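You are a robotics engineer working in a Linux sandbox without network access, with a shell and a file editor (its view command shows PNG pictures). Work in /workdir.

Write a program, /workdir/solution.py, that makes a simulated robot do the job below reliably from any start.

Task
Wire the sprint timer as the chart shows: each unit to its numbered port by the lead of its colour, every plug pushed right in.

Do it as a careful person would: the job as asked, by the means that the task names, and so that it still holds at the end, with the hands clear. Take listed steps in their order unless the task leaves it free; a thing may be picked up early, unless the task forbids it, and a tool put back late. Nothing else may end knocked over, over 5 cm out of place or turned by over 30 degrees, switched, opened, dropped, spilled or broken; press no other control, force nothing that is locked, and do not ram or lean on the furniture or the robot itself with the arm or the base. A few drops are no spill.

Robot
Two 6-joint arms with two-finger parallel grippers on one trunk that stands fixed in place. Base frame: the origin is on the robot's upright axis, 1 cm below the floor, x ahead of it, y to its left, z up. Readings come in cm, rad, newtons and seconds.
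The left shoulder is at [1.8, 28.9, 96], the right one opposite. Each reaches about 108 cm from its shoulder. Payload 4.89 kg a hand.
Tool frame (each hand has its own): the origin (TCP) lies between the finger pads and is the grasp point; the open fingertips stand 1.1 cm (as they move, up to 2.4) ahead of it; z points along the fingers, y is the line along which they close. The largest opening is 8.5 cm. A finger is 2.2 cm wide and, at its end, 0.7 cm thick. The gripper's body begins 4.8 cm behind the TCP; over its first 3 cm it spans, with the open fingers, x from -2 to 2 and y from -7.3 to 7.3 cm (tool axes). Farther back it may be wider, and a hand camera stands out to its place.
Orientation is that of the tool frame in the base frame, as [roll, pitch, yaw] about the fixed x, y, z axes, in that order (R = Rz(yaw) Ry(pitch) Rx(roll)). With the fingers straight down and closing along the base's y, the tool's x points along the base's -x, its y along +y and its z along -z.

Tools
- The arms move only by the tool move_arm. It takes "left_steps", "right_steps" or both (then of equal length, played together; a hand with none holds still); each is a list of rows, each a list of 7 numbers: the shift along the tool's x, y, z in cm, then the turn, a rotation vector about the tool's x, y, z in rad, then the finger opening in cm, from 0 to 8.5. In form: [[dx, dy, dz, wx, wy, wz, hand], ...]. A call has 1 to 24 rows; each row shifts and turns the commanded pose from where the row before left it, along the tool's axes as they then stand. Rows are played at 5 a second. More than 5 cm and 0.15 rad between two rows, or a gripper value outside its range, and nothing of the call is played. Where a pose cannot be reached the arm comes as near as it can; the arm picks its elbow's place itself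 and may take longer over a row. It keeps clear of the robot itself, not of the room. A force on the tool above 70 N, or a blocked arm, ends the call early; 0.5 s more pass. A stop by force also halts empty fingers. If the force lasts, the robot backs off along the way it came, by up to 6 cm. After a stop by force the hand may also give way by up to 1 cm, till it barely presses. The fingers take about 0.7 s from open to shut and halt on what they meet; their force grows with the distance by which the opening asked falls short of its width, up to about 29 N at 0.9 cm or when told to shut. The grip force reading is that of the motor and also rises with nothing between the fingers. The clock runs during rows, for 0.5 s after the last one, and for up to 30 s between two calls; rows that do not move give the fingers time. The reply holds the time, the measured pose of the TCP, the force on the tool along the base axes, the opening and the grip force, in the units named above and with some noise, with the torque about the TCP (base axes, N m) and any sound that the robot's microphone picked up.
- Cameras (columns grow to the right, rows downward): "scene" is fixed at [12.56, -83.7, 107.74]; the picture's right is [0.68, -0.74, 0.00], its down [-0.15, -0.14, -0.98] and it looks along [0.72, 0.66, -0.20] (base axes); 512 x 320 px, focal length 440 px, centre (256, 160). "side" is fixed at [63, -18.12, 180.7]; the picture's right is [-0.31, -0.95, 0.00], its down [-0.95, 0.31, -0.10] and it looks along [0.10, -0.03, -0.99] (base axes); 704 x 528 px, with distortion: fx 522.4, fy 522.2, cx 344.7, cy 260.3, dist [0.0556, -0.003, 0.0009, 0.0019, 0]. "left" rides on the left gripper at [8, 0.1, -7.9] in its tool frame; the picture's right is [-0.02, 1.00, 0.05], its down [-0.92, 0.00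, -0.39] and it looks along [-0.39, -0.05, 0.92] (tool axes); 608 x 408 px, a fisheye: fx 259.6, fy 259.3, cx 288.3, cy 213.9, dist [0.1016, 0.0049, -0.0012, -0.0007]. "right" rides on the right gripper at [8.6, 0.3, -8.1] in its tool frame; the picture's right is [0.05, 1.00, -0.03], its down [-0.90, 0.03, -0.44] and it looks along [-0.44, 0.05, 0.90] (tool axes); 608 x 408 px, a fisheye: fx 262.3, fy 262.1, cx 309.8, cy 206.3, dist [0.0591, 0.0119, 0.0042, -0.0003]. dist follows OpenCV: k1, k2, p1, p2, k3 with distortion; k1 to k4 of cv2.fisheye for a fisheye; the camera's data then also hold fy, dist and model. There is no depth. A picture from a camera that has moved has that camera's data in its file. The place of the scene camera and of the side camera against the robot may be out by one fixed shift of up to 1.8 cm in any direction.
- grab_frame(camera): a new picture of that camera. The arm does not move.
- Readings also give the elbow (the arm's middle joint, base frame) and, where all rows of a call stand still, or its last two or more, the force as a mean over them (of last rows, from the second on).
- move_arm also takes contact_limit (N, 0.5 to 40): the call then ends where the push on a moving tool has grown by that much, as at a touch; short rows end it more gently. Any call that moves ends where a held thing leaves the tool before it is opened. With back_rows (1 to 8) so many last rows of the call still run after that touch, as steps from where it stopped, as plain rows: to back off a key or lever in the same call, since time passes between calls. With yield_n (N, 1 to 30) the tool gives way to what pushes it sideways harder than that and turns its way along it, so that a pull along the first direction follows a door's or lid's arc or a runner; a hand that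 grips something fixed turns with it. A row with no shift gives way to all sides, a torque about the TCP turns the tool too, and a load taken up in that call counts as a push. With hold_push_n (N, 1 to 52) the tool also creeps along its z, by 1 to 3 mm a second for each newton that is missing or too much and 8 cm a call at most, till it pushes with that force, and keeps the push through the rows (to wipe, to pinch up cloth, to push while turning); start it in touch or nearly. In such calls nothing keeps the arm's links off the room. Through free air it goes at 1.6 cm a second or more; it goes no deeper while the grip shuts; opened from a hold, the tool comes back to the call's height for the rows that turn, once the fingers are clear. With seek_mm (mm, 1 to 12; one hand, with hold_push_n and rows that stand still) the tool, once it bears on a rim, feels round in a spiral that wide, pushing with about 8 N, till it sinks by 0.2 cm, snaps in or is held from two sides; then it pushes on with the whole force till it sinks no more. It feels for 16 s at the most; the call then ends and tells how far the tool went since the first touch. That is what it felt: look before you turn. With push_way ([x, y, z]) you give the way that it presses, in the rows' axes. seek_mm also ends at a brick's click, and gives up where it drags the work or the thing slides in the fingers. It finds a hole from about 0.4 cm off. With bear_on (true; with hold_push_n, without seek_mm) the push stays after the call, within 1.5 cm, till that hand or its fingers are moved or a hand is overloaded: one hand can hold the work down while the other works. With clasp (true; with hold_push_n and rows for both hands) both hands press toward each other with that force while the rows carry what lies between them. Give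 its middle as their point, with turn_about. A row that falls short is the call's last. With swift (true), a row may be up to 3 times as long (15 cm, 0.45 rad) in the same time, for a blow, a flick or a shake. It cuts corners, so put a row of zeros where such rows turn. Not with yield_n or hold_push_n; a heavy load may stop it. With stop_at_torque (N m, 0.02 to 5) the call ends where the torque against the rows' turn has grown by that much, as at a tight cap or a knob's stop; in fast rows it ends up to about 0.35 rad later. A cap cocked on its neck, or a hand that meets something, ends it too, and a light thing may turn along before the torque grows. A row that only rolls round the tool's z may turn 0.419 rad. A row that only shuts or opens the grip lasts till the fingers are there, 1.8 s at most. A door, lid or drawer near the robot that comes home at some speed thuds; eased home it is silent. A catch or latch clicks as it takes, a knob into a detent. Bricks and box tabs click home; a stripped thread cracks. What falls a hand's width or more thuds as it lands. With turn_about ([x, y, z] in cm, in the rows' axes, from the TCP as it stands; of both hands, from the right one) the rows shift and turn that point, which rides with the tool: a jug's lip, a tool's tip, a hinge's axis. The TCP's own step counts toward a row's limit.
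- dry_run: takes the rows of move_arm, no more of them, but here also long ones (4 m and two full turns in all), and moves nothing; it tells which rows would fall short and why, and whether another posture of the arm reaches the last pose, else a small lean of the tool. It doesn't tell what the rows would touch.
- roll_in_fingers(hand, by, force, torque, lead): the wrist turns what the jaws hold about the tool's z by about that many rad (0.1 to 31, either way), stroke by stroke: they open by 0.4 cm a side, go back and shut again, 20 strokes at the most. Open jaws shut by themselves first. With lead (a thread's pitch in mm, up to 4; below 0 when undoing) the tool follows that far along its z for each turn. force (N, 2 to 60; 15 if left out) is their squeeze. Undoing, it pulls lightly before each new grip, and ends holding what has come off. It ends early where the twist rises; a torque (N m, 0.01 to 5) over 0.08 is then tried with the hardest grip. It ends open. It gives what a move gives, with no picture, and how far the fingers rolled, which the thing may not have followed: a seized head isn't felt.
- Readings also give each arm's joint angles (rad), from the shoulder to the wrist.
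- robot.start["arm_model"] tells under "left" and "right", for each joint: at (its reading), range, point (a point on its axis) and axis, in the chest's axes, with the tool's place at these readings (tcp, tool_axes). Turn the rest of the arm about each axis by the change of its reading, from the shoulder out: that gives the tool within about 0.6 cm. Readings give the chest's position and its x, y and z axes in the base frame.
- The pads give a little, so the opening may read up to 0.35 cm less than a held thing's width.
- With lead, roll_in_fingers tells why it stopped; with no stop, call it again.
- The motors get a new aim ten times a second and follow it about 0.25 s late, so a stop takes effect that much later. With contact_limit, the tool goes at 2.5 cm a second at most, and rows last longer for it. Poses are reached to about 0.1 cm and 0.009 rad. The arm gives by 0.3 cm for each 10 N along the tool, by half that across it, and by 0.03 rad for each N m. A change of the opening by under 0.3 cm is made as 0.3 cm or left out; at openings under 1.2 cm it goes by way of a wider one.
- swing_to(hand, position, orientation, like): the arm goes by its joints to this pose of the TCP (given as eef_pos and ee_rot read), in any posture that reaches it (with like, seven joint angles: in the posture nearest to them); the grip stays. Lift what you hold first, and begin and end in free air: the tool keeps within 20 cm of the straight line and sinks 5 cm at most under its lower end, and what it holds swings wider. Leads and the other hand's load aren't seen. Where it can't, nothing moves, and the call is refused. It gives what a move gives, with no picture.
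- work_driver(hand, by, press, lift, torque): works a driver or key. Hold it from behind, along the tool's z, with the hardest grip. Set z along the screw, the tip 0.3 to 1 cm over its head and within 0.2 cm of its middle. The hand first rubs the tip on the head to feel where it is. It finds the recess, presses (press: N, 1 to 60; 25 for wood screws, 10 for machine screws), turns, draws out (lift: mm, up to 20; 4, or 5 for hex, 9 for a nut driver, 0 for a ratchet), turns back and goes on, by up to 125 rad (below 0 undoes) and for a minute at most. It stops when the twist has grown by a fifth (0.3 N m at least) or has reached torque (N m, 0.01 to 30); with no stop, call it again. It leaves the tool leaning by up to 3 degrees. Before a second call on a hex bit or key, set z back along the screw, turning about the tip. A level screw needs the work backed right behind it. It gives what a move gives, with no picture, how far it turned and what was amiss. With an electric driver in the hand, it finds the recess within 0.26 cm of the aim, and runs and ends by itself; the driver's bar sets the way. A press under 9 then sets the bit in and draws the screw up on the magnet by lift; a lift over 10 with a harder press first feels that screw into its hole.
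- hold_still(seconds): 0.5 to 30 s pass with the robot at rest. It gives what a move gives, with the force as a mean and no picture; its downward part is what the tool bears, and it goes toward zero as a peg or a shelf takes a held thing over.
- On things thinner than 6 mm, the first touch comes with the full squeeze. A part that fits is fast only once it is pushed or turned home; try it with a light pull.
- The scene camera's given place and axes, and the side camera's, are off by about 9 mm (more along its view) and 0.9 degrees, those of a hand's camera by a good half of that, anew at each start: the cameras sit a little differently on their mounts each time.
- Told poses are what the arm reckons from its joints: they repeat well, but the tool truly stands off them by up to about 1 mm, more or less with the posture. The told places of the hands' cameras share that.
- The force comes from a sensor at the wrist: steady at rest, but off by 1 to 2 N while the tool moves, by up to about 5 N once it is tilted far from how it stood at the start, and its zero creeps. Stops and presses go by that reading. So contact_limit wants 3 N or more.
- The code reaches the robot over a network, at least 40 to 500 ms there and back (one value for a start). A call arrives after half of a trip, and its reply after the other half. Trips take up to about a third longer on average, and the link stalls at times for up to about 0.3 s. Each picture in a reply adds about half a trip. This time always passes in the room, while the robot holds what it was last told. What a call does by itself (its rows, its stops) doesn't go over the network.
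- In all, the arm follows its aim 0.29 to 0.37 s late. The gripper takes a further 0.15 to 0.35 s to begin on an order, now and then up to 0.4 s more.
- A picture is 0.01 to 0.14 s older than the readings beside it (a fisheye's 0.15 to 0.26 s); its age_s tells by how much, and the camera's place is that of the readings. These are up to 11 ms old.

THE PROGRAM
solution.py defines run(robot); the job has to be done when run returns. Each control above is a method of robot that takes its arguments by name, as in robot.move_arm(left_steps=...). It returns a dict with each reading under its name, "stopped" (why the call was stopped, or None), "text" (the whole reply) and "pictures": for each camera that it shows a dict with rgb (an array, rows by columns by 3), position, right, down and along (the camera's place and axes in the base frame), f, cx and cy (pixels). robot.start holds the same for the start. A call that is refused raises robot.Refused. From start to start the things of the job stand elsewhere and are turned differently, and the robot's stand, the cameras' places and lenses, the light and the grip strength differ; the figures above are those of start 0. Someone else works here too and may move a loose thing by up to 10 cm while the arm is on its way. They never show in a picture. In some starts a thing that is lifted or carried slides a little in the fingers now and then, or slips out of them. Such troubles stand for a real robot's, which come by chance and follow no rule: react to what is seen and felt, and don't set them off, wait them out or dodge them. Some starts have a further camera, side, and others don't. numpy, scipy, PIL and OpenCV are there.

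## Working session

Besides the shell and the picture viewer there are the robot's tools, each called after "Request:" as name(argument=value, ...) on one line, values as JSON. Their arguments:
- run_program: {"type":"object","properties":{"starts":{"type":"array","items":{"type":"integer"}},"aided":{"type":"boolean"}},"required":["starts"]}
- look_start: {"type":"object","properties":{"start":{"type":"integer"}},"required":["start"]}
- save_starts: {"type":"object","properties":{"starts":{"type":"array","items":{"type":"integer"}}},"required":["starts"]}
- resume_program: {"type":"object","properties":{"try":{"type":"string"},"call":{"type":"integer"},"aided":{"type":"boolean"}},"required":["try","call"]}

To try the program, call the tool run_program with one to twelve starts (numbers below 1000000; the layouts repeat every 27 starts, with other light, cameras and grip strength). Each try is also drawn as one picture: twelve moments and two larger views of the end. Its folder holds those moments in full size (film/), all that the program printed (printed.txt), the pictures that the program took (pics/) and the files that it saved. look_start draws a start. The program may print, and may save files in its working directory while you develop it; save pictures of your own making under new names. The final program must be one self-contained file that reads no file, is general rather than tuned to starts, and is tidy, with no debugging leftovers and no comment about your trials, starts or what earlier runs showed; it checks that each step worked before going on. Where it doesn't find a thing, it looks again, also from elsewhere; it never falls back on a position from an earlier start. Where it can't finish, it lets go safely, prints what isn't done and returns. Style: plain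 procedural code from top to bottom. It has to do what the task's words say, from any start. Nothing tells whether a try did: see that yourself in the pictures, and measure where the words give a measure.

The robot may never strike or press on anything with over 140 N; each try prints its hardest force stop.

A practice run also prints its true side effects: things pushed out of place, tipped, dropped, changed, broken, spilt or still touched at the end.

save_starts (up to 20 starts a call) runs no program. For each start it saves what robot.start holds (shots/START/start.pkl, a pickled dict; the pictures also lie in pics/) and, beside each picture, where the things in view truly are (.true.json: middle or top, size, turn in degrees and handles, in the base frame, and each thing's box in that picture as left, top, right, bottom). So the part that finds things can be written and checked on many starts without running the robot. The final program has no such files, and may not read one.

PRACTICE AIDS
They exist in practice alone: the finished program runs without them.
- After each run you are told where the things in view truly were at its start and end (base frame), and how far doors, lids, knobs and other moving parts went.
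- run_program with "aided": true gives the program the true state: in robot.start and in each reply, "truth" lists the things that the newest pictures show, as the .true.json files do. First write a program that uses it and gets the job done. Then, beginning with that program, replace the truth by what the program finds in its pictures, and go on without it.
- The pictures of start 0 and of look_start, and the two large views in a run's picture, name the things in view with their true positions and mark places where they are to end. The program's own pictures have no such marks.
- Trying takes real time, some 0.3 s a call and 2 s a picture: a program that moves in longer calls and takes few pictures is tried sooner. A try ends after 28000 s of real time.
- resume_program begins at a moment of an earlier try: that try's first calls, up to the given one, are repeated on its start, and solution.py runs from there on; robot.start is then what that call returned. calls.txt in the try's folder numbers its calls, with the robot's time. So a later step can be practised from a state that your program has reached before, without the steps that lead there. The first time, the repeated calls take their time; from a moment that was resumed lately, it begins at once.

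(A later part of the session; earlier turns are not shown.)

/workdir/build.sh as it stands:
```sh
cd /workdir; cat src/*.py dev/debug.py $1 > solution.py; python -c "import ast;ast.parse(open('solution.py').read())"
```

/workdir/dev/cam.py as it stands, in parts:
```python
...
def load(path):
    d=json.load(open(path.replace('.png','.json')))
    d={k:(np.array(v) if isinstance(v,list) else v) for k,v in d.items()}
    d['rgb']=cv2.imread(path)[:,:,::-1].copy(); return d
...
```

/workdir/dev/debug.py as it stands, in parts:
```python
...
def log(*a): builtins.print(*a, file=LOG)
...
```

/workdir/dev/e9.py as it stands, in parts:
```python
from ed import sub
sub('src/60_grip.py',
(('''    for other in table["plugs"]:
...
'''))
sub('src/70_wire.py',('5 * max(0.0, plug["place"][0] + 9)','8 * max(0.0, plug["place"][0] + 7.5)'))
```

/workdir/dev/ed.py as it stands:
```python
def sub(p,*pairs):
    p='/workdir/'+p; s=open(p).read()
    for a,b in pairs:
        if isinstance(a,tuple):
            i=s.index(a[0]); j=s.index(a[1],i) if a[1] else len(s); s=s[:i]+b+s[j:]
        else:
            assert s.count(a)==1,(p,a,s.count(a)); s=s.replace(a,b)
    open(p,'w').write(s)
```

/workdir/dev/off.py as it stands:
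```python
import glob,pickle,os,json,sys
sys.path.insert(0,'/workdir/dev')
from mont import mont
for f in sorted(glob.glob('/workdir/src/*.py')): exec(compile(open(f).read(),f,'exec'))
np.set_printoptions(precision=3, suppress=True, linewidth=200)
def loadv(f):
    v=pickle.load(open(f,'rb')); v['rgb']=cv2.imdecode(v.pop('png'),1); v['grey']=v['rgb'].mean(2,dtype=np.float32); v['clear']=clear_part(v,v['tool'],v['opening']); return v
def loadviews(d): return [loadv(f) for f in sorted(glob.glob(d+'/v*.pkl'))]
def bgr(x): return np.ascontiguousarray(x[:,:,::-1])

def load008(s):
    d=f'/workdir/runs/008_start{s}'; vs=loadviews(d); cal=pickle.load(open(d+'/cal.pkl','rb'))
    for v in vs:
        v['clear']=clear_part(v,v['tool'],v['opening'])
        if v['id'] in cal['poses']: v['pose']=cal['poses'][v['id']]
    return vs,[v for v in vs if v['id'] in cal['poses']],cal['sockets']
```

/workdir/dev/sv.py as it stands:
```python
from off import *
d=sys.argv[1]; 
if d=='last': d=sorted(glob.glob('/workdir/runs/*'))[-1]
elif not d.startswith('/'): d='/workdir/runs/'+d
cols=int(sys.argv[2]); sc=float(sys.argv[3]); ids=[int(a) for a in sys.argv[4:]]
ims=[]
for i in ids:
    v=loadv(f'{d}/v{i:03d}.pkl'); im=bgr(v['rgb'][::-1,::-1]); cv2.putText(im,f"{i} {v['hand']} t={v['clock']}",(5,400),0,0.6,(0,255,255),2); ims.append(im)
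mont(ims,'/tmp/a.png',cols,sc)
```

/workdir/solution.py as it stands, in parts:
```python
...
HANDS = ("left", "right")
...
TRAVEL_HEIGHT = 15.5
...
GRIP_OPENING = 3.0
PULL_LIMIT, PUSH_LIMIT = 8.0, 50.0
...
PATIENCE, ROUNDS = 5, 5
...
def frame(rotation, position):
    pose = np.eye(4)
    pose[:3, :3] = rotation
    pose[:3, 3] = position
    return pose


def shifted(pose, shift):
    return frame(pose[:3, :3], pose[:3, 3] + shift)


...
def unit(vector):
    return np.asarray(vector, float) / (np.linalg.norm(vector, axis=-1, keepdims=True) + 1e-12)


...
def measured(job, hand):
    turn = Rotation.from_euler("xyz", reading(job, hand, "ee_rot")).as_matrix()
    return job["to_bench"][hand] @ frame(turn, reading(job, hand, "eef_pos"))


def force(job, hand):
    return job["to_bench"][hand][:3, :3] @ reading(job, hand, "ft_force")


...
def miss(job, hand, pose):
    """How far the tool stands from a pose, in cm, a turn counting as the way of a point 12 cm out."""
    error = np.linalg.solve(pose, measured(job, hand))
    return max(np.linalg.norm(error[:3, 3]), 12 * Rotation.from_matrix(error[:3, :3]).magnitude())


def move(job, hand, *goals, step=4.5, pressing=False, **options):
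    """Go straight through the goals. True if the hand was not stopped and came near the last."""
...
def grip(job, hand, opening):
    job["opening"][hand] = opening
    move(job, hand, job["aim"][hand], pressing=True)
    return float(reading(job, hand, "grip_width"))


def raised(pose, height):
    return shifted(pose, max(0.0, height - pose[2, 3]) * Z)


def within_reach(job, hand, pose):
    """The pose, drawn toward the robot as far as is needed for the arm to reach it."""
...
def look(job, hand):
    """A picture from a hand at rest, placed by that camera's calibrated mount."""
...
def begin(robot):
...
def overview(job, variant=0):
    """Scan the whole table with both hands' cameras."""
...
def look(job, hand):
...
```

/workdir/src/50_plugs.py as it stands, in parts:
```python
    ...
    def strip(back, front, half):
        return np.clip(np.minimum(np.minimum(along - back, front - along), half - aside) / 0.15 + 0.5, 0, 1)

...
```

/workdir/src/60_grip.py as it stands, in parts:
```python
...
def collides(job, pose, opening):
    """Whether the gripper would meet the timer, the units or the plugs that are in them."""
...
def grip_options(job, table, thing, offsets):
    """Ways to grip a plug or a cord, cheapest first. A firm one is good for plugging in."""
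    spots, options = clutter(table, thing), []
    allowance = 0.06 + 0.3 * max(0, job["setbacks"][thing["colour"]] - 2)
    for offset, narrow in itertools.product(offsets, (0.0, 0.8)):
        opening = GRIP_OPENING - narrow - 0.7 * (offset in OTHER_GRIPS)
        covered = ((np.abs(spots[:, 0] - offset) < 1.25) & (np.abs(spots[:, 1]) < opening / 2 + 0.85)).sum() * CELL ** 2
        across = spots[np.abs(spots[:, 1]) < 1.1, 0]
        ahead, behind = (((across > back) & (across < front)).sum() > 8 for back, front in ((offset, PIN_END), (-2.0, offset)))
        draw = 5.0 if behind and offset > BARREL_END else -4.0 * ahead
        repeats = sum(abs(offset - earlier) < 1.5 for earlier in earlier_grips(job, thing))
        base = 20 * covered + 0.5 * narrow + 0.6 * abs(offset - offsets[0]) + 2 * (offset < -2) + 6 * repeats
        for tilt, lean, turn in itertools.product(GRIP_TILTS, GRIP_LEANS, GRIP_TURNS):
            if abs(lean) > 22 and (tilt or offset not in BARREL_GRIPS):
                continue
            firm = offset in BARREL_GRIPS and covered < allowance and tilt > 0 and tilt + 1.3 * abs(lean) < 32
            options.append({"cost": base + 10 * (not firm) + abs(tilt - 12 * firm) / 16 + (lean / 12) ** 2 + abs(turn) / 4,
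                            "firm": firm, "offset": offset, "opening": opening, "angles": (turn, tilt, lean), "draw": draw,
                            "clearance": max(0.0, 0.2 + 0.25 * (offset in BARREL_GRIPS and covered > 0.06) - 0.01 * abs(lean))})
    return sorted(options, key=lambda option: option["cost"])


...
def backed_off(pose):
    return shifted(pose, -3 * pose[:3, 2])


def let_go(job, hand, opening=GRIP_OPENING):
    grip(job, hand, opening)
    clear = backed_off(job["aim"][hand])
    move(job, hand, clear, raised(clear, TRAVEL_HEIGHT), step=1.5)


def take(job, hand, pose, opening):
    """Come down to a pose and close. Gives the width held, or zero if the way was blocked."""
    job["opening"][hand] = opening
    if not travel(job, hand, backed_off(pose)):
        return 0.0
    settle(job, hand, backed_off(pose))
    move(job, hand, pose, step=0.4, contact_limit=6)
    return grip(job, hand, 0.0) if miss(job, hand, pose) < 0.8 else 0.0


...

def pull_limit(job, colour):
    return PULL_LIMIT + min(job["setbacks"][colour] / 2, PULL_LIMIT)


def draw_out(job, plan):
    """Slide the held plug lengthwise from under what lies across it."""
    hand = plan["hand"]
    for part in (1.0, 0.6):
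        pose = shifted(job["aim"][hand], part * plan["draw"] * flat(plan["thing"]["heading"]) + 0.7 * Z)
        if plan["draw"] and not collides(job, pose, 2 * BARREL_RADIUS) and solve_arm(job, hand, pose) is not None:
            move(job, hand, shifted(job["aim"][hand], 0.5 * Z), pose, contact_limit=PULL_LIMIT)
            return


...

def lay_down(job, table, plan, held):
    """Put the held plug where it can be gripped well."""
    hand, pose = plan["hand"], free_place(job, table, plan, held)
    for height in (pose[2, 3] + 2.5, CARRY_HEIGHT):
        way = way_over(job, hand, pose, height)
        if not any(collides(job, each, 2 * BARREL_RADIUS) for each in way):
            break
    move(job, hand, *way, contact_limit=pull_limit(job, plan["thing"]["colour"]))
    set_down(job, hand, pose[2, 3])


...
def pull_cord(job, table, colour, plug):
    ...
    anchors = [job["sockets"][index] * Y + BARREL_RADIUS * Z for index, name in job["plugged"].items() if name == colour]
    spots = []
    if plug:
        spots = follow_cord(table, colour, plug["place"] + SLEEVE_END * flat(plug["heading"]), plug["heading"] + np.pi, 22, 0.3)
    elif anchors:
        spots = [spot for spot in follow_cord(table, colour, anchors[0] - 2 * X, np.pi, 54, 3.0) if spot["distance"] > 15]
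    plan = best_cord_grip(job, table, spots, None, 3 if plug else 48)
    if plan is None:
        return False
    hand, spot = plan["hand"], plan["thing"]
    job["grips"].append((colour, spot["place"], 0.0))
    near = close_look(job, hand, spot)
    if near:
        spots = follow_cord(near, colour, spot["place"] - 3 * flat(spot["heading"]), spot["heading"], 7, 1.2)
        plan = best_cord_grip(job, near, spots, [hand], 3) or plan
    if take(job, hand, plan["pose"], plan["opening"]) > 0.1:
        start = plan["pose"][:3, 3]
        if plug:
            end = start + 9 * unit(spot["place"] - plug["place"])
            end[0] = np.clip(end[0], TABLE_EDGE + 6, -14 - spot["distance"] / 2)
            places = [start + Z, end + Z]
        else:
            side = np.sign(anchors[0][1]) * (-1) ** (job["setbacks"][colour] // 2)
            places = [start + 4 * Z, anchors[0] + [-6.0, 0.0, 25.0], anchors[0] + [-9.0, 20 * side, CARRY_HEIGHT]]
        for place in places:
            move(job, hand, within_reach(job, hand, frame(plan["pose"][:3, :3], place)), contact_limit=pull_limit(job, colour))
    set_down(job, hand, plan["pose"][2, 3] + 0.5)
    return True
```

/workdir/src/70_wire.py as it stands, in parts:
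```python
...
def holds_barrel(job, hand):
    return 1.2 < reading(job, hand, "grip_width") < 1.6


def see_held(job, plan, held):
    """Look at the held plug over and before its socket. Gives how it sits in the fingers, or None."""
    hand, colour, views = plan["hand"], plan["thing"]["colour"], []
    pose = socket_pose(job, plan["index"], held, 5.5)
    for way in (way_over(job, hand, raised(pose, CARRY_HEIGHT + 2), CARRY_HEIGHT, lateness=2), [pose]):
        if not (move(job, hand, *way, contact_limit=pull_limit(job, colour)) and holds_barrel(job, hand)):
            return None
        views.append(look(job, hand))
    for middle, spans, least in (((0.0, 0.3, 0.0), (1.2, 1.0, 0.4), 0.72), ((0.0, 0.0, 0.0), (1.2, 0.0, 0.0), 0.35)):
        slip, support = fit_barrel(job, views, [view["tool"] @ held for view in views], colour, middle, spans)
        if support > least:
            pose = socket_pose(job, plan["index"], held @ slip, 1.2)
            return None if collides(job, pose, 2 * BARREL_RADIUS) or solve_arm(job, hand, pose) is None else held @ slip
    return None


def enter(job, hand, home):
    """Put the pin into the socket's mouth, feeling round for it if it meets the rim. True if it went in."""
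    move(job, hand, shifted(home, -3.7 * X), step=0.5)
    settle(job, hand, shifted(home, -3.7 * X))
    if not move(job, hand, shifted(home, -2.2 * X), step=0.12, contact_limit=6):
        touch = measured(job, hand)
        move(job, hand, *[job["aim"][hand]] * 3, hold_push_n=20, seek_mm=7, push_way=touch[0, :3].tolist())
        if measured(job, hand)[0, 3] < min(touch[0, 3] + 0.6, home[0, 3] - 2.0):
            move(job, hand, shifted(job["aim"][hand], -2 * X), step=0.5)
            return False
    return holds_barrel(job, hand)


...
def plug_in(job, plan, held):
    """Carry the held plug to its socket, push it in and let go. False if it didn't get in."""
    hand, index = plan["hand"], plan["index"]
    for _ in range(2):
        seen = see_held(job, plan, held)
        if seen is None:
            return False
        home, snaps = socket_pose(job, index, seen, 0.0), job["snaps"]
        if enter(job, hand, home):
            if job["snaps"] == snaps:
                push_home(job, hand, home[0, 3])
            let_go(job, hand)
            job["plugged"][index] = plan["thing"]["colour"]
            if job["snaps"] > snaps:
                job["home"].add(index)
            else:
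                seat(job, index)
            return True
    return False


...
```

```bash
cd /workdir/dev && cat > seg.py <<'E'
import sys,re
run,a,b=sys.argv[1],int(sys.argv[2]),int(sys.argv[3]); on=False
for l in open(f'/workdir/runs/{run}/log.txt'):
    w=l.split()
    if w[0]=='look': on=a<=int(w[1])<b
    if on and w[0]!='CHOICE': print(re.sub(r', ',',',l.strip())[:int(sys.argv[4]) if len(sys.argv)>4 else 420])
E
python seg.py 012_start7 32 35 700; echo; python seg.py 012_start7 37 38; echo;  python seg.py 012_start7 97 101;  echo;  python seg.py 012_start7 143 144; grep -c . ../runs/012_start7/log.txt; grep -i "above\|over 70\|70 N" ../runs/012_start7/log.txt | cut -c1-250
```

```text
look 32 right close_look 285.8
PLAN orange(-4,-2,75)s1.05>6 r FIRM c4 o-0.7 (-8,12,-15) d-0
mv r ok travel  miss=0.11 t=289.8 p=[-5.98,-2.98,5.79] a=[67.2,11.9,-14.8] F=[-0.6,0.7,-0.3] w=2.97 g=0.1
mv r ok take 6 miss=0.23 t=292.3 p=[-5.06,-2.74,3.1] a=[67.2,11.9,-14.8] F=[-0.6,0.1,-0.2] w=2.97 g=0.1
mv r ok grip  miss=0.27 t=293.8 p=[-5.05,-2.74,3.15] a=[67.2,11.9,-14.9] F=[-0.3,-0.2,2.1] w=1.32 g=30.9
TAKE w1.32
mv r ok see_held 8.0 miss=0.19 t=300.9 p=[-8.37,2.83,12.12] a=[0.0,11.8,-0.1] F=[-0.4,0.0,-0.1] w=1.32 g=30.3
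look 33 right see_held 302.2
mv r ok see_held 8.0 miss=0.16 t=305.8 p=[-8.33,2.83,6.6] a=[0.1,11.9,-0.1] F=[-0.9,-0.1,0.1] w=1.32 g=30.9
look 34 right see_held 307.1
FIT 0.02,-0.03,-0,s0.65
FIT 0.00,0.00,0,s0.65
mv r ok enter  miss=0.16 t=309.8 p=[-6.54,2.8,6.58] a=[0.1,11.8,-0.1] F=[-1.0,0.4,0.3] w=1.32 g=30.4
mv r ok settle  miss=0.08 t=311.1 p=[-6.44,2.86,6.56] a=[0.1,12.2,0.2] F=[-1.0,0.2,0.3] w=1.32 g=30.7
mv r NO enter 6 miss=0.77 t=313.9 p=[-5.68,2.91,6.59] a=[0.1,12.2,0.2] F=[-2.1,0.8,-0.4] w=1.32 g=30.8 hand): the force on the tool changed by as much as was asked; the commanded pose now lies on the row's li
mv r NO enter  miss=3.16 t=319.7 p=[-2.57,2.73,7.15] a=[-0.1,7.9,0.2] F=[-1.2,-0.3,1.1] w=0.0 g=24.2 and): the held thing left the tool; the commanded pose is now the measured one ['the right tool went since the first touch: [3.03,-0.69,0.54]']
mv r ok see_held 8.0 miss=0.05 t=324.4 p=[-8.22,2.86,12.03] a=[0.0,11.8,-0.1] F=[0.0,-0.1,0.1] w=0.0 g=25.4
mv r ok grip  miss=0.04 t=326.1 p=[-8.21,2.86,12.02] a=[0.0,11.8,-0.1] F=[-0.1,-0.1,-0.1] w=3.0 g=0.0
mv r ok let_go  miss=0.04 t=327.8 p=[-8.84,2.86,15.51] a=[0.0,11.8,-0.1] F=[-0.5,0.4,-0.5] w=3.0 g=0.1
mv r ok travel  miss=0.08 t=331.1 p=[-14.0,-19.02,24.98] a=[0.1,-0.1,0.3] F=[0.0,0.0,0.1] w=8.51 g=0.0
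mv l ok travel  miss=0.11 t=334.0 p=[-14.05,18.92,25.06] a=[0.0,-0.0,0.2] F=[-0.3,0.7,-0.3] w=8.51 g=0.1

look 37 right close_look 346.7
PLAN orange(-2,3,0)s1.03>0 r FIRM c1 o-0.3 (0,12,8) d-0
mv r ok travel  miss=0.06 t=350.5 p=[-3.49,2.46,5.75] a=[-0.0,11.8,7.9] F=[-0.7,0.1,0.0] w=2.15 g=0.1
mv r ok take 6 miss=0.05 t=353.0 p=[-2.89,2.84,2.84] a=[-0.0,11.8,7.9] F=[-0.2,0.7,0.9] w=2.15 g=0.1
mv r ok grip  miss=0.14 t=355.0 p=[-2.91,2.94,2.86] a=[0.2,11.9,7.9] F=[0.2,4.2,0.5] w=1.49 g=28.6
TAKE w1.49
mv r NO see_held 8.5 miss=41.13 t=356.4 p=[-2.93,2.94,2.91] a=[0.2,11.4,8.0] F=[-0.5,1.4,0.1] w=1.45 g=28.6 and): the force on the tool changed by as much as was asked; the commanded pose now lies on the row's lin
LAY (-9,-6,-84)
mv r NO lay_down 8.5 miss=17.68 t=357.8 p=[-2.93,2.94,2.91] a=[0.3,11.7,8.0] F=[-2.3,2.5,0.0] w=1.45 g=28.8 and): the force on the tool changed by as much as was asked; the commanded pose now lies on the row's lin
mv r ok grip  miss=0.11 t=359.3 p=[-2.86,2.86,2.92] a=[0.3,11.7,8.0] F=[-1.1,-0.3,0.0] w=3.0 g=0.1
mv r ok let_go  miss=0.10 t=362.2 p=[-3.58,2.44,15.52] a=[-0.1,11.8,8.1] F=[-0.8,-0.3,-0.8] w=3.0 g=0.0
mv r ok travel  miss=0.22 t=365.8 p=[-14.22,-19.03,24.98] a=[-0.4,0.2,0.2] F=[-0.9,0.3,0.2] w=8.51 g=0.1
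mv l ok travel  miss=0.16 t=368.7 p=[-14.04,18.85,25.06] a=[0.0,-0.0,0.2] F=[0.3,0.2,0.1] w=8.51 g=0.1

look 97 right close_look 1147.0
PLAN red(-19,12,-90)s0.81>8 r shift c25 o-0.7 (0,0,0) d-4
mv r ok travel  miss=0.08 t=1150.5 p=[-19.15,13.12,5.9] a=[-90.0,0.1,-0.1] F=[0.7,-0.6,0.1] w=3.04 g=0.0
mv r ok take 6 miss=0.10 t=1153.1 p=[-19.13,13.11,2.82] a=[-90.0,0.1,-0.0] F=[0.5,0.1,-0.3] w=3.04 g=0.0
mv r ok grip  miss=0.10 t=1154.8 p=[-19.13,13.11,2.83] a=[-90.0,0.1,-0.0] F=[0.3,0.2,-0.1] w=1.39 g=30.9
TAKE w1.39
mv r ok draw_out 8.0 miss=0.07 t=1157.5 p=[-19.19,17.09,3.51] a=[-90.0,0.1,-0.0] F=[0.3,-1.5,-1.1] w=1.39 g=31.1
LAY (-24,7,-109)
mv r NO lay_down 8.5 miss=3.22 t=1163.2 p=[-22.77,8.86,5.56] a=[-105.7,-0.1,-0.2] F=[2.0,1.8,-0.8] w=1.39 g=30.9 and): the force on the tool changed by as much as was asked; the commanded pose now lies on the row's lin
mv r ok set_down 5 miss=0.04 t=1165.1 p=[-22.8,8.87,3.18] a=[-105.7,-0.2,-0.2] F=[3.2,3.1,0.9] w=1.39 g=31.0
mv r ok grip  miss=0.07 t=1167.0 p=[-22.83,8.84,3.2] a=[-105.7,-0.2,-0.2] F=[0.5,0.7,-0.2] w=2.97 g=0.6
mv r ok let_go  miss=0.52 t=1169.8 p=[-22.54,9.25,15.23] a=[-105.0,-0.4,0.1] F=[12.5,13.5,-8.0] w=3.07 g=3.8
mv r NO travel  miss=26.15 t=1172.8 p=[-20.2,5.08,16.89] a=[-74.4,-1.7,-1.5] F=[12.7,30.3,-13.3] w=8.51 g=2.2 and): the force on the tool passed its limit at 94 N (the readings are from after the stop); the commande ['stops so far: 1,the hardest at 94 N']
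mv l ok travel  miss=0.07 t=1175.7 p=[-14.0,19.04,24.98] a=[0.1,0.3,-0.1] F=[1.4,-0.5,1.0] w=8.48 g=0.1  ['stops so far: 1,the hardest at 94 N']
look 98 left overview 1177.0
look 99 right overview 1178.6
mv l ok travel  miss=0.15 t=1185.5 p=[-20.13,51.96,29.92] a=[0.2,0.3,-0.1] F=[0.7,-1.2,0.5] w=8.48 g=0.1  ['stops so far: 1,the hardest at 94 N']
mv r NO travel  miss=4.06 t=1188.2 p=[-21.76,5.88,15.31] a=[-86.2,-1.7,-1.0] F=[13.3,30.2,-10.5] w=8.51 g=1.4 and): the force on the tool passed its limit at 88 N (the readings are from after the stop); the commande ['stops so far: 2,the hardest at 94 N']
mv r NO travel  miss=3.45 t=1189.9 p=[-22.51,5.56,15.23] a=[-90.3,7.7,-1.4] F=[13.4,27.9,-9.7] w=8.51 g=1.7 and): the force on the tool passed its limit at 94 N (the readings are from after the stop); the commande ['stops so far: 3,the hardest at 94 N']
mv r ok travel  miss=0.87 t=1191.6 p=[-21.77,3.2,15.19] a=[-78.7,-0.5,0.0] F=[22.7,55.7,-18.5] w=8.55 g=1.4  ['stops so far: 3,the hardest at 94 N']
look 100 right close_look 1192.9
PLAN red(-23,8,-99)s1.04>8 r FIRM c0 o0.1 (0,12,0) d-0
mv r NO travel  miss=1.77 t=1196.1 p=[-22.54,7.5,6.13] a=[-102.3,12.6,0.8] F=[0.1,-0.4,0.1] w=3.04 g=0.0  ['stops so far: 3,the hardest at 94 N']
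TAKE w0.00
mv r ok grip  miss=0.04 t=1197.2 p=[-22.55,7.48,6.1] a=[-102.3,12.6,0.8] F=[0.4,-0.3,0.1] w=3.04 g=0.0  ['stops so far: 3,the hardest at 94 N']
mv r ok let_go  miss=0.54 t=1199.5 p=[-22.0,8.11,15.19] a=[-101.7,12.1,1.0] F=[15.3,2.8,-9.5] w=3.23 g=6.4  ['stops so far: 3,the hardest at 94 N']
mv r NO travel  miss=24.02 t=1202.6 p=[-19.57,3.14,17.52] a=[-67.0,6.7,-0.7] F=[10.2,28.7,-12.5] w=8.55 g=1.5 and): the force on the tool passed its limit at 95 N (the readings are from after the stop); the commande ['stops so far: 4,the hardest at 95 N']
mv l ok travel  miss=0.22 t=1206.4 p=[-14.09,19.1,25.17] a=[0.1,0.3,-0.1] F=[0.4,-1.3,0.2] w=8.48 g=0.0  ['stops so far: 4,the hardest at 95 N']

look 143 right close_look 1782.7
PLAN orange(-4,5,-12)s0.92>0 r shift c27 o-3.0 (0,0,0) d-4
mv r ok travel  miss=0.06 t=1787.1 p=[-6.98,5.48,5.59] a=[-11.8,-0.1,0.0] F=[0.4,0.4,-0.3] w=1.49 g=0.0  ['stops so far: 4,the hardest at 95 N']
mv r NO take 6 miss=0.22 t=1790.0 p=[-6.96,5.51,2.83] a=[-11.8,-0.1,0.0] F=[-0.9,0.6,1.8] w=1.49 g=0.0 and): the force on the tool changed by as much as was asked; the commanded pose now lies on the row's lin ['stops so far: 4,the hardest at 95 N']
mv r ok grip  miss=0.04 t=1795.9 p=[-6.98,5.48,2.84] a=[-11.9,-0.1,-0.1] F=[-1.5,0.4,1.4] w=0.73 g=11.8  ['stops so far: 4,the hardest at 95 N']
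TAKE w0.73
mv r ok draw_out 8.0 miss=0.06 t=1798.6 p=[-10.88,6.34,3.47] a=[-11.8,0.0,-0.0] F=[0.7,-0.3,-0.1] w=0.69 g=10.8  ['stops so far: 4,the hardest at 95 N']
LAY (-17,-1,-120)
mv r NO lay_down 12.0 miss=2.64 t=1804.2 p=[-15.79,-0.64,5.46] a=[-108.3,-0.3,0.3] F=[-0.7,-0.2,-0.3] w=0.0 g=17.2 hand): the force on the tool changed by as much as was asked; the commanded pose now lies on the row's li ['stops so far: 4,the hardest at 95 N']
mv r ok set_down 5 miss=0.08 t=1806.0 p=[-15.82,-0.71,3.05] a=[-108.3,-0.3,0.3] F=[-0.5,0.6,-0.3] w=0.0 g=25.3  ['heard: thud','stops so far: 4,the hardest at 95 N']
mv r ok grip  miss=0.07 t=1807.8 p=[-15.82,-0.7,3.05] a=[-108.2,-0.3,0.3] F=[-1.1,0.4,-0.6] w=3.0 g=0.1  ['stops so far: 4,the hardest at 95 N']
mv r ok let_go  miss=0.03 t=1810.7 p=[-15.78,-0.67,15.49] a=[-108.3,-0.3,0.4] F=[-0.5,-0.2,-1.2] w=3.0 g=0.1  ['stops so far: 4,the hardest at 95 N']
mv r ok travel  miss=0.12 t=1815.6 p=[-13.92,-19.09,24.97] a=[-0.3,-0.1,0.1] F=[-0.7,1.1,-0.4] w=8.51 g=0.0  ['stops so far: 4,the hardest at 95 N']
mv l ok travel  miss=0.23 t=1818.5 p=[-14.17,19.03,25.14] a=[0.1,0.3,-0.1] F=[-0.3,-0.4,0.9] w=8.48 g=0.1  ['stops so far: 4,the hardest at 95 N']
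883
```

```bash
cd /workdir/dev && python sv.py 012_start7 2 1.3 97 98 99 100; python seg.py 012_start7 101 104 200
```

```text
look 101 left overview 1207.7
look 102 right overview 1209.4
mv l ok travel  miss=0.17 t=1216.0 p=[-20.13,51.98,29.89] a=[0.2,0.3,-0.1] F=[0.9,-1.2,0.4] w=8.48 g=0.2  ['stops so far: 4,the hardest at 95 N']
mv r ok travel  miss=0.57 t=1218.3 p=[-24.09,1.87,15.7] a=[-103.6,-0.1,0.9] F=[-0.2,-0.0,-1.2] w=8.48 g=0.1  ['stops so far: 4,the hardest at 95 N']
look 103 right close_look 1219.6
PLAN red(-23,8,-102)s0.97>8 r shift c12 o2.9 (0,0,0) d5
mv r ok travel  miss=0.11 t=1223.2 p=[-23.55,5.38,5.57] a=[-102.0,0.1,-0.2] F=[-0.4,-0.1,-0.4] w=1.52 g=0.1  ['stops so far: 4,the hardest at 95 N']
mv r ok take 6 miss=0.13 t=1225.7 p=[-23.53,5.42,2.5] a=[-102.0,0.1,-0.2] F=[-0.7,-0.4,0.0] w=1.52 g=0.2  ['stops so far: 4,the hardest at 95 N']
mv r ok grip  miss=0.13 t=1227.2 p=[-23.53,5.42,2.5] a=[-102.0,0.1,-0.2] F=[-0.5,-0.5,-0.3] w=0.59 g=29.2  ['stops so far: 4,the hardest at 95 N']
TAKE w0.59
mv r ok draw_out 8.0 miss=0.10 t=1230.4 p=[-24.56,0.55,3.24] a=[-102.0,0.1,-0.2] F=[0.7,-0.3,-0.3] w=0.59 g=28.8  ['stops so far: 4,the hardest at 95 N']
LAY (-24,-5,-99)
mv r ok lay_down 9.5 miss=0.09 t=1235.5 p=[-24.5,-5.42,2.65] a=[-98.6,0.2,0.1] F=[0.2,-0.3,0.3] w=0.59 g=29.3  ['stops so far: 4,the hardest at 95 N']
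mv r ok grip  miss=0.10 t=1237.0 p=[-24.51,-5.42,2.64] a=[-98.6,0.2,0.1] F=[-0.1,-0.7,0.5] w=3.0 g=0.0  ['stops so far: 4,the hardest at 95 N']
mv r ok let_go  miss=0.09 t=1239.9 p=[-24.48,-5.43,15.43] a=[-98.6,0.2,0.1] F=[-0.3,-0.2,-0.8] w=3.0 g=0.2  ['stops so far: 4,the hardest at 95 N']
mv r ok travel  miss=0.09 t=1244.7 p=[-14.05,-18.93,24.98] a=[0.1,0.1,-0.1] F=[0.3,0.2,-0.9] w=8.48 g=0.0  ['stops so far: 4,the hardest at 95 N']
mv l ok travel  miss=0.08 t=1247.6 p=[-14.02,18.98,25.05] a=[0.1,0.3,-0.1] F=[0.1,-0.2,0.0] w=8.48 g=0.0  ['stops so far: 4,the hardest at 95 N']
```

View /tmp/a.png

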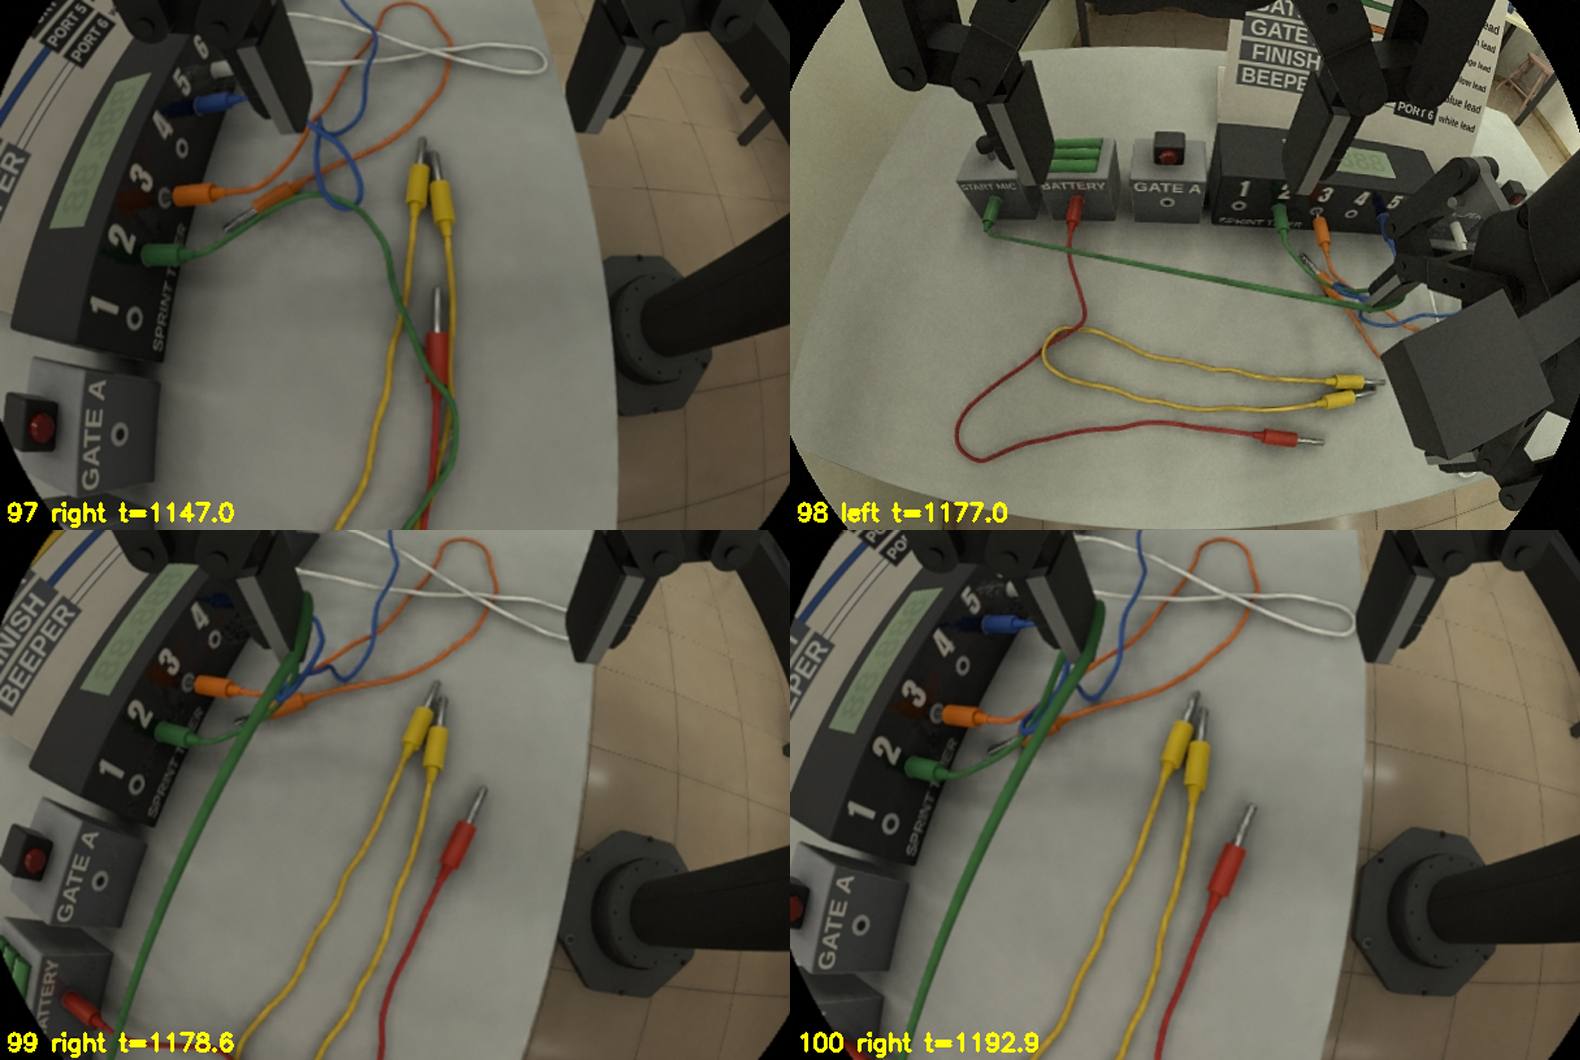

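```bash
cd /workdir/dev && grep -h "NO take" ../runs/01[12]*/log.txt | awk '{print $6}' | tr '\n' ' '; python sv.py 012_start10 3 0.9 81 84 50; grep -n "1157.5\|1163.2\|1167.0\|1165.1\|319.7" ../runs/012_start7/calls.txt
```

```text
miss=1.05 miss=0.14 miss=0.45 miss=0.77 miss=0.15 miss=1.11 miss=0.17 miss=0.36 miss=1.23 miss=1.25 miss=0.83 miss=0.11 miss=0.11 miss=0.31 miss=0.08 miss=0.56 miss=0.53 miss=3.30 miss=0.22 miss=0.11 147:147 319.7 s move_arm
520:520 1157.5 s move_arm
521:521 1163.2 s move_arm
522:522 1165.1 s move_arm
523:523 1167.0 s move_arm
```

View /tmp/a.png

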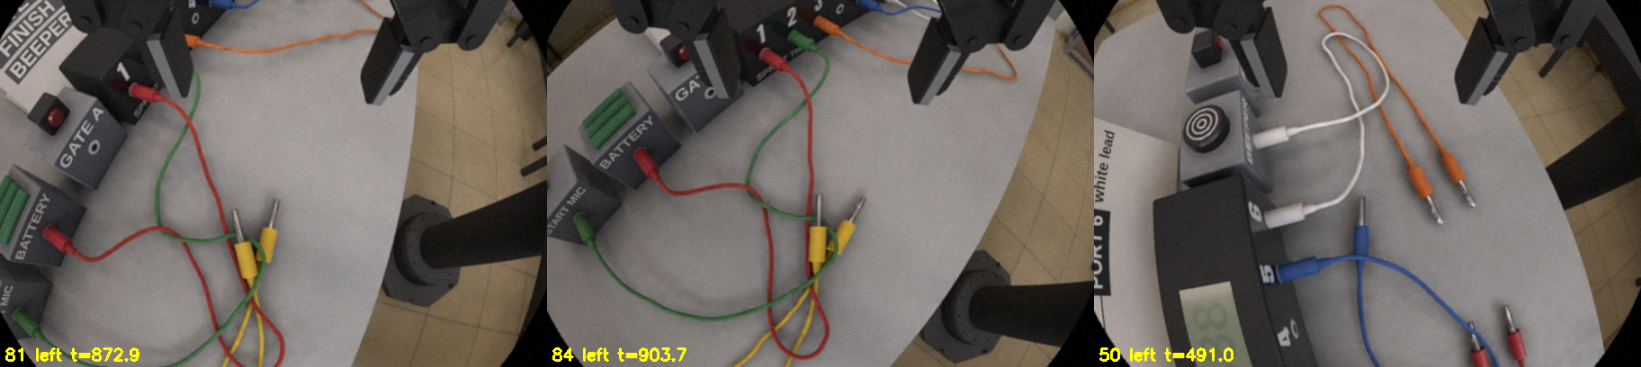

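```bash
cd /workdir/dev && cat > e10.py <<'E'
from ed import sub
sub('src/60_grip.py',
(('def let_go(','def take('),'''def ease(job, hand, way, distance):
    """Give a taut cord some slack: move level along a way, if there is room."""
    pose = shifted(job["aim"][hand], distance * unit(way * [1, 1, 0]))
    if not collides(job, pose, GRIP_OPENING):
        move(job, hand, pose, contact_limit=2 * PULL_LIMIT)


def let_go(job, hand, opening=GRIP_OPENING):
    """Open and rise, giving way to a cord that clings to a finger till it drops off."""
    grip(job, hand, opening)
    move(job, hand, backed_off(job["aim"][hand]), step=1.5)
    for _ in range(PATIENCE):
        if move(job, hand, raised(job["aim"][hand], TRAVEL_HEIGHT), contact_limit=5):
            return
        ease(job, hand, force(job, hand) + X, 4.0)


'''),
('miss(job, hand, pose) < 0.8','miss(job, hand, pose) < 1.4'),
('''def lay_down(''','''def drag(job, plan, way):
    """Carry a lead along a way; if it snags, go back a little. True if it came all the way."""
    hand = plan["hand"]
    if move(job, hand, *way, contact_limit=PULL_LIMIT + min(job["setbacks"][plan["thing"]["colour"]] / 2, PULL_LIMIT)):
        return True
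    back = (plan["pose"] - job["aim"][hand])[:3, 3]
    ease(job, hand, back, min(3.0, np.linalg.norm(back[:2])))
    return False


def lay_down('''),
(('def pull_limit(','def draw_out('),''),
('''    move(job, hand, *way, contact_limit=pull_limit(job, plan["thing"]["colour"]))
''','''    drag(job, plan, way)
'''),
('''            move(job, hand, within_reach(job, hand, frame(plan["pose"][:3, :3], place)), contact_limit=pull_limit(job, colour))
''','''            drag(job, plan, [within_reach(job, hand, frame(plan["pose"][:3, :3], place))])
'''))
sub('src/70_wire.py',
('move(job, hand, *way, contact_limit=pull_limit(job, colour)) and','drag(job, plan, way) and'),
('''        if enter(job, hand, home):
            if job["snaps"] == snaps:
''','''        if enter(job, hand, home):
            if job["snaps"] == snaps and holds_barrel(job, hand):
'''),
('''        if measured(job, hand)[0, 3] < min(touch[0, 3] + 0.6, home[0, 3] - 2.0):
''','''        if holds_barrel(job, hand) and measured(job, hand)[0, 3] < min(touch[0, 3] + 0.6, home[0, 3] - 2.0):
'''),
('''            return False
    return holds_barrel(job, hand)
''','''            return False
    return True
'''),
('feeling round for it if it meets the rim. True if it went in.','feeling round if it meets the rim. False if it was drawn back.'))
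E
python e10.py; cd ..; sh build.sh; cat >> solution.py <<'E'

def run(robot):
    d = pickle.load(open("/workdir/runs/012_start7/v097.pkl", "rb"))
    st = pickle.load(open("/workdir/shots/7/start.pkl", "rb"))
    robot.start.setdefault("arm_model", st["arm_model"])
    job = begin(robot); job.update(d["job"]); job["aim"] = {h: measured(job, h) for h in HANDS}
    let_go(job, "right")
    look(job, "right")
    overview(job, 0)
E
grep -h "first touch" runs/01[12]*/log.txt | sed 's/.*w=/w=/' | cut -c1-220
```

```text
w=1.39 g=36.1 and): it sank and bears again, or is held from two sides; the commanded pose is now the measured one ['the right tool went since the first touch: [2.97, -0.64, 0.12]', 'heard: snap']
w=1.36 g=41.6 nd): it sank and bears again, or is held from two sides; the commanded pose is now the measured one ['the left tool went since the first touch: [1.1, -0.1, 0.23]']
w=1.4 g=27.7 nd): it sank and bears again, or is held from two sides; the commanded pose is now the measured one ['the left tool went since the first touch: [1.17, 0.23, 0.19]']
w=0.0 g=27.2 and): the held thing left the tool; the commanded pose is now the measured one ['the right tool went since the first touch: [0.29, -0.36, 0.37]']
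w=1.36 g=36.5 and): it sank and bears again, or is held from two sides; the commanded pose is now the measured one ['the right tool went since the first touch: [0.99, 0.1, 0.16]']
w=1.36 g=37.3 and): it sank and bears again, or is held from two sides; the commanded pose is now the measured one ['the right tool went since the first touch: [0.81, 0.04, 0.29]']
w=1.35 g=32.0 nd): it sank and bears again, or is held from two sides; the commanded pose is now the measured one ['the left tool went since the first touch: [2.17, -0.14, 0.03]', 'heard: snap']
w=1.41 g=36.9 nd): it sank and bears again, or is held from two sides; the commanded pose is now the measured one ['the left tool went since the first touch: [0.91, -0.03, 0.01]']
w=0.0 g=24.2 and): the held thing left the tool; the commanded pose is now the measured one ['the right tool went since the first touch: [3.03, -0.69, 0.54]']
w=1.35 g=31.0 and): it sank and bears again, or is held from two sides; the commanded pose is now the measured one ['the right tool went since the first touch: [1.45, -0.21, 0.73]', 'stops so far: 4, the hardest at 95 N'
```

Request:
resume_program(try="012_start7", call=522)

```text
start 7: the program ran to its end; ended at 1191 s after 13 calls; force stops 0; side effects: none; picture: runs/013_start7/film.png
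truly, at the start (base frame, cm): green lead middle [47.2, -42.5, 74.7]; green plug middle [50.2, -25.3, 75.2], turned -17.0 degrees; green plug middle [54.1, -26.5, 75.2], turned -17.0 degrees; red lead middle [66.9, 17.7, 74.8]; red plug middle [62.3, 1.2, 75.2], turned 171.0 degrees; red plug middle [65.8, 0.1, 75.2], turned 171.0 degrees; yellow lead middle [63.9, 6.2, 74.8]; yellow plug middle [52.6, -7.0, 75.2], turned 147.0 degrees; yellow plug middle [56.0, -9.5, 75.2], turned 146.0 degrees; white lead middle [67.8, -44.8, 74.7]; white plug middle [67.0, -28.6, 75.2], turned 15.0 degrees; white plug middle [71.0, -27.5, 75.2], turned 15.0 degrees; blue lead middle [74.7, 18.7, 74.8]; blue plug middle [71.7, 2.0, 75.2], turned 160.0 degrees; blue plug middle [74.0, 1.4, 75.2], turned 175.0 degrees; orange lead middle [62.8, -29.5, 74.7]
truly, at the end (base frame, cm): green lead middle [67.5, 5.7, 76.2]; green plug middle [84.1, 23.7, 78.5], turned -99.0 degrees; green plug middle [78.9, -6.8, 78.5], turned -100.0 degrees; red lead middle [64.2, 16.9, 75.3]; red plug middle [56.7, -2.7, 75.2], turned 160.0 degrees; red plug middle [82.6, 14.3, 78.5], turned -100.0 degrees; yellow lead middle [64.3, 6.4, 74.9]; yellow plug middle [59.1, -9.5, 75.2], turned 176.0 degrees; yellow plug middle [60.4, -11.0, 75.2], turned 165.0 degrees; white lead middle [58.8, -24.9, 76.0]; white plug middle [74.6, -31.5, 78.5], turned -100.0 degrees; white plug middle [75.8, -24.1, 78.5], turned -100.0 degrees; blue lead middle [67.2, -21.0, 76.8]; blue plug middle [72.8, -40.8, 78.5], turned -100.0 degrees; blue plug middle [76.5, -19.7, 78.5], turned -100.0 degrees; orange lead middle [62.1, -21.9, 75.2]
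```

```bash
cd /workdir/dev && cut -c1-150 ../runs/013_start7/log.txt; grep -h -B6 "NO enter 6" ../runs/01[12]*/log.txt | grep "FIT\|NO enter" | cut -c1-140
```

```text
   mv r ok grip  miss=0.04 t=1167.0 p=[-22.83, 8.87, 3.2] a=[-105.7, -0.2, -0.2] F=[0.5, 0.7, -0.2] w=2.97 g=0.1  
   mv r ok let_go  miss=0.11 t=1168.4 p=[-22.87, 8.95, 6.12] a=[-105.7, -0.2, -0.2] F=[0.8, -0.2, -1.2] w=2.97 g=0.4  
   mv r NO let_go 5 miss=4.01 t=1171.8 p=[-22.82, 9.1, 11.49] a=[-105.6, -0.3, -0.2] F=[2.4, 2.5, -1.0] w=3.0 g=0.7 and): the force on the tool change
   mv r ok ease 16.0 miss=0.21 t=1174.3 p=[-19.61, 11.22, 11.46] a=[-105.7, -0.1, -0.2] F=[-0.4, -0.6, 0.0] w=2.97 g=0.1  
   mv r ok let_go 5 miss=0.21 t=1176.8 p=[-19.65, 11.24, 15.44] a=[-105.7, -0.1, -0.2] F=[0.2, -0.9, -1.1] w=2.97 g=0.1  
   look 1 right run 1178.1
   mv r ok travel  miss=0.21 t=1183.3 p=[-14.1, -19.05, 25.17] a=[0.1, 0.1, -0.2] F=[-0.2, -0.2, -0.9] w=8.51 g=0.1  
   mv l ok travel  miss=0.10 t=1187.1 p=[-14.02, 19.07, 25.07] a=[0.1, 0.3, -0.1] F=[0.4, -0.5, 0.0] w=8.48 g=0.0  
   look 2 left overview 1188.4
   look 3 right overview 1190.1
FIT 0.60,0.03,0,s0.65
FIT 0.66,0.00,0,s0.65
   mv r NO enter 6 miss=0.42 t=1281.5 p=[-5.46, -27.67, 5.93] a=[-0.1, 11.5, 0.2] F=[-0.5, 1.0, -1.8] w=1.39 g=36.1 hand): the force on the 
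FIT -0.02,-0.05,1,s0.92
   mv l NO enter 6 miss=0.58 t=818.3 p=[-4.94, 11.5, 5.96] a=[-0.1, 11.1, 0.3] F=[-1.3, -1.5, -1.2] w=1.36 g=41.8 and): the force on the too
FIT 0.04,0.07,-1,s0.87
   mv l NO enter 6 miss=0.58 t=1057.5 p=[-5.05, 18.71, 5.84] a=[-0.2, 12.9, -0.1] F=[0.4, -1.4, -0.4] w=1.4 g=27.7 and): the force on the to
FIT 0.00,-0.17,-4,s0.60
FIT -0.26,0.00,0,s0.46
   mv r NO enter 6 miss=1.06 t=605.4 p=[-5.71, -7.06, 6.29] a=[-0.1, 12.2, 0.3] F=[-1.5, -0.7, 0.3] w=1.28 g=33.4 and): the force on the too
FIT 0.00,0.02,-5,s0.70
FIT -0.02,0.00,0,s0.62
   mv r NO enter 6 miss=0.52 t=809.1 p=[-4.93, -37.77, 6.19] a=[-0.0, 11.8, -0.2] F=[-0.8, 0.9, 1.2] w=1.36 g=37.1 hand): the force on the t
FIT -0.02,-0.05,0,s0.61
FIT -0.08,0.00,0,s0.60
   mv r NO enter 6 miss=0.63 t=1077.5 p=[-5.02, -18.86, 6.01] a=[-0.0, 11.5, -0.1] F=[-0.7, 1.0, 1.6] w=1.36 g=36.6 hand): the force on the 
FIT 0.00,-0.20,-3,s0.85
   mv l NO enter 6 miss=0.50 t=946.2 p=[-5.12, 37.78, 6.26] a=[-0.2, 15.8, -0.1] F=[-1.1, 0.2, -0.4] w=1.35 g=31.7 and): the force on the to
FIT 0.02,0.05,-4,s0.92
   mv l NO enter 6 miss=0.46 t=1072.5 p=[-5.01, 6.35, 5.94] a=[0.1, 15.8, 0.2] F=[-0.2, -0.1, 0.1] w=1.41 g=36.8 and): the force on the tool
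FIT 0.02,-0.03,-0,s0.65
FIT 0.00,0.00,0,s0.65
   mv r NO enter 6 miss=0.77 t=313.9 p=[-5.68, 2.91, 6.59] a=[0.1, 12.2, 0.2] F=[-2.1, 0.8, -0.4] w=1.32 g=30.8 hand): the force on the tool
FIT 0.06,0.08,-4,s0.88
   mv r NO enter 6 miss=1.39 t=1713.5 p=[-6.0, 2.92, 5.89] a=[0.1, 16.1, -0.1] F=[-3.9, -0.8, 2.2] w=1.35 g=30.5 and): the force on the tool
```

```bash
cd /workdir/dev && python - <<'E'
from ed import sub
sub('src/60_grip.py',('tilt > 0 and tilt + 1.3 * abs(lean) < 32','0 < tilt < 32 - 1.3 * abs(lean) - abs(turn) / 10'))
E
cd ..; sh build.sh; python -c "import ast;ast.parse(open('solution.py').read())"
```

```text
(no output)
```

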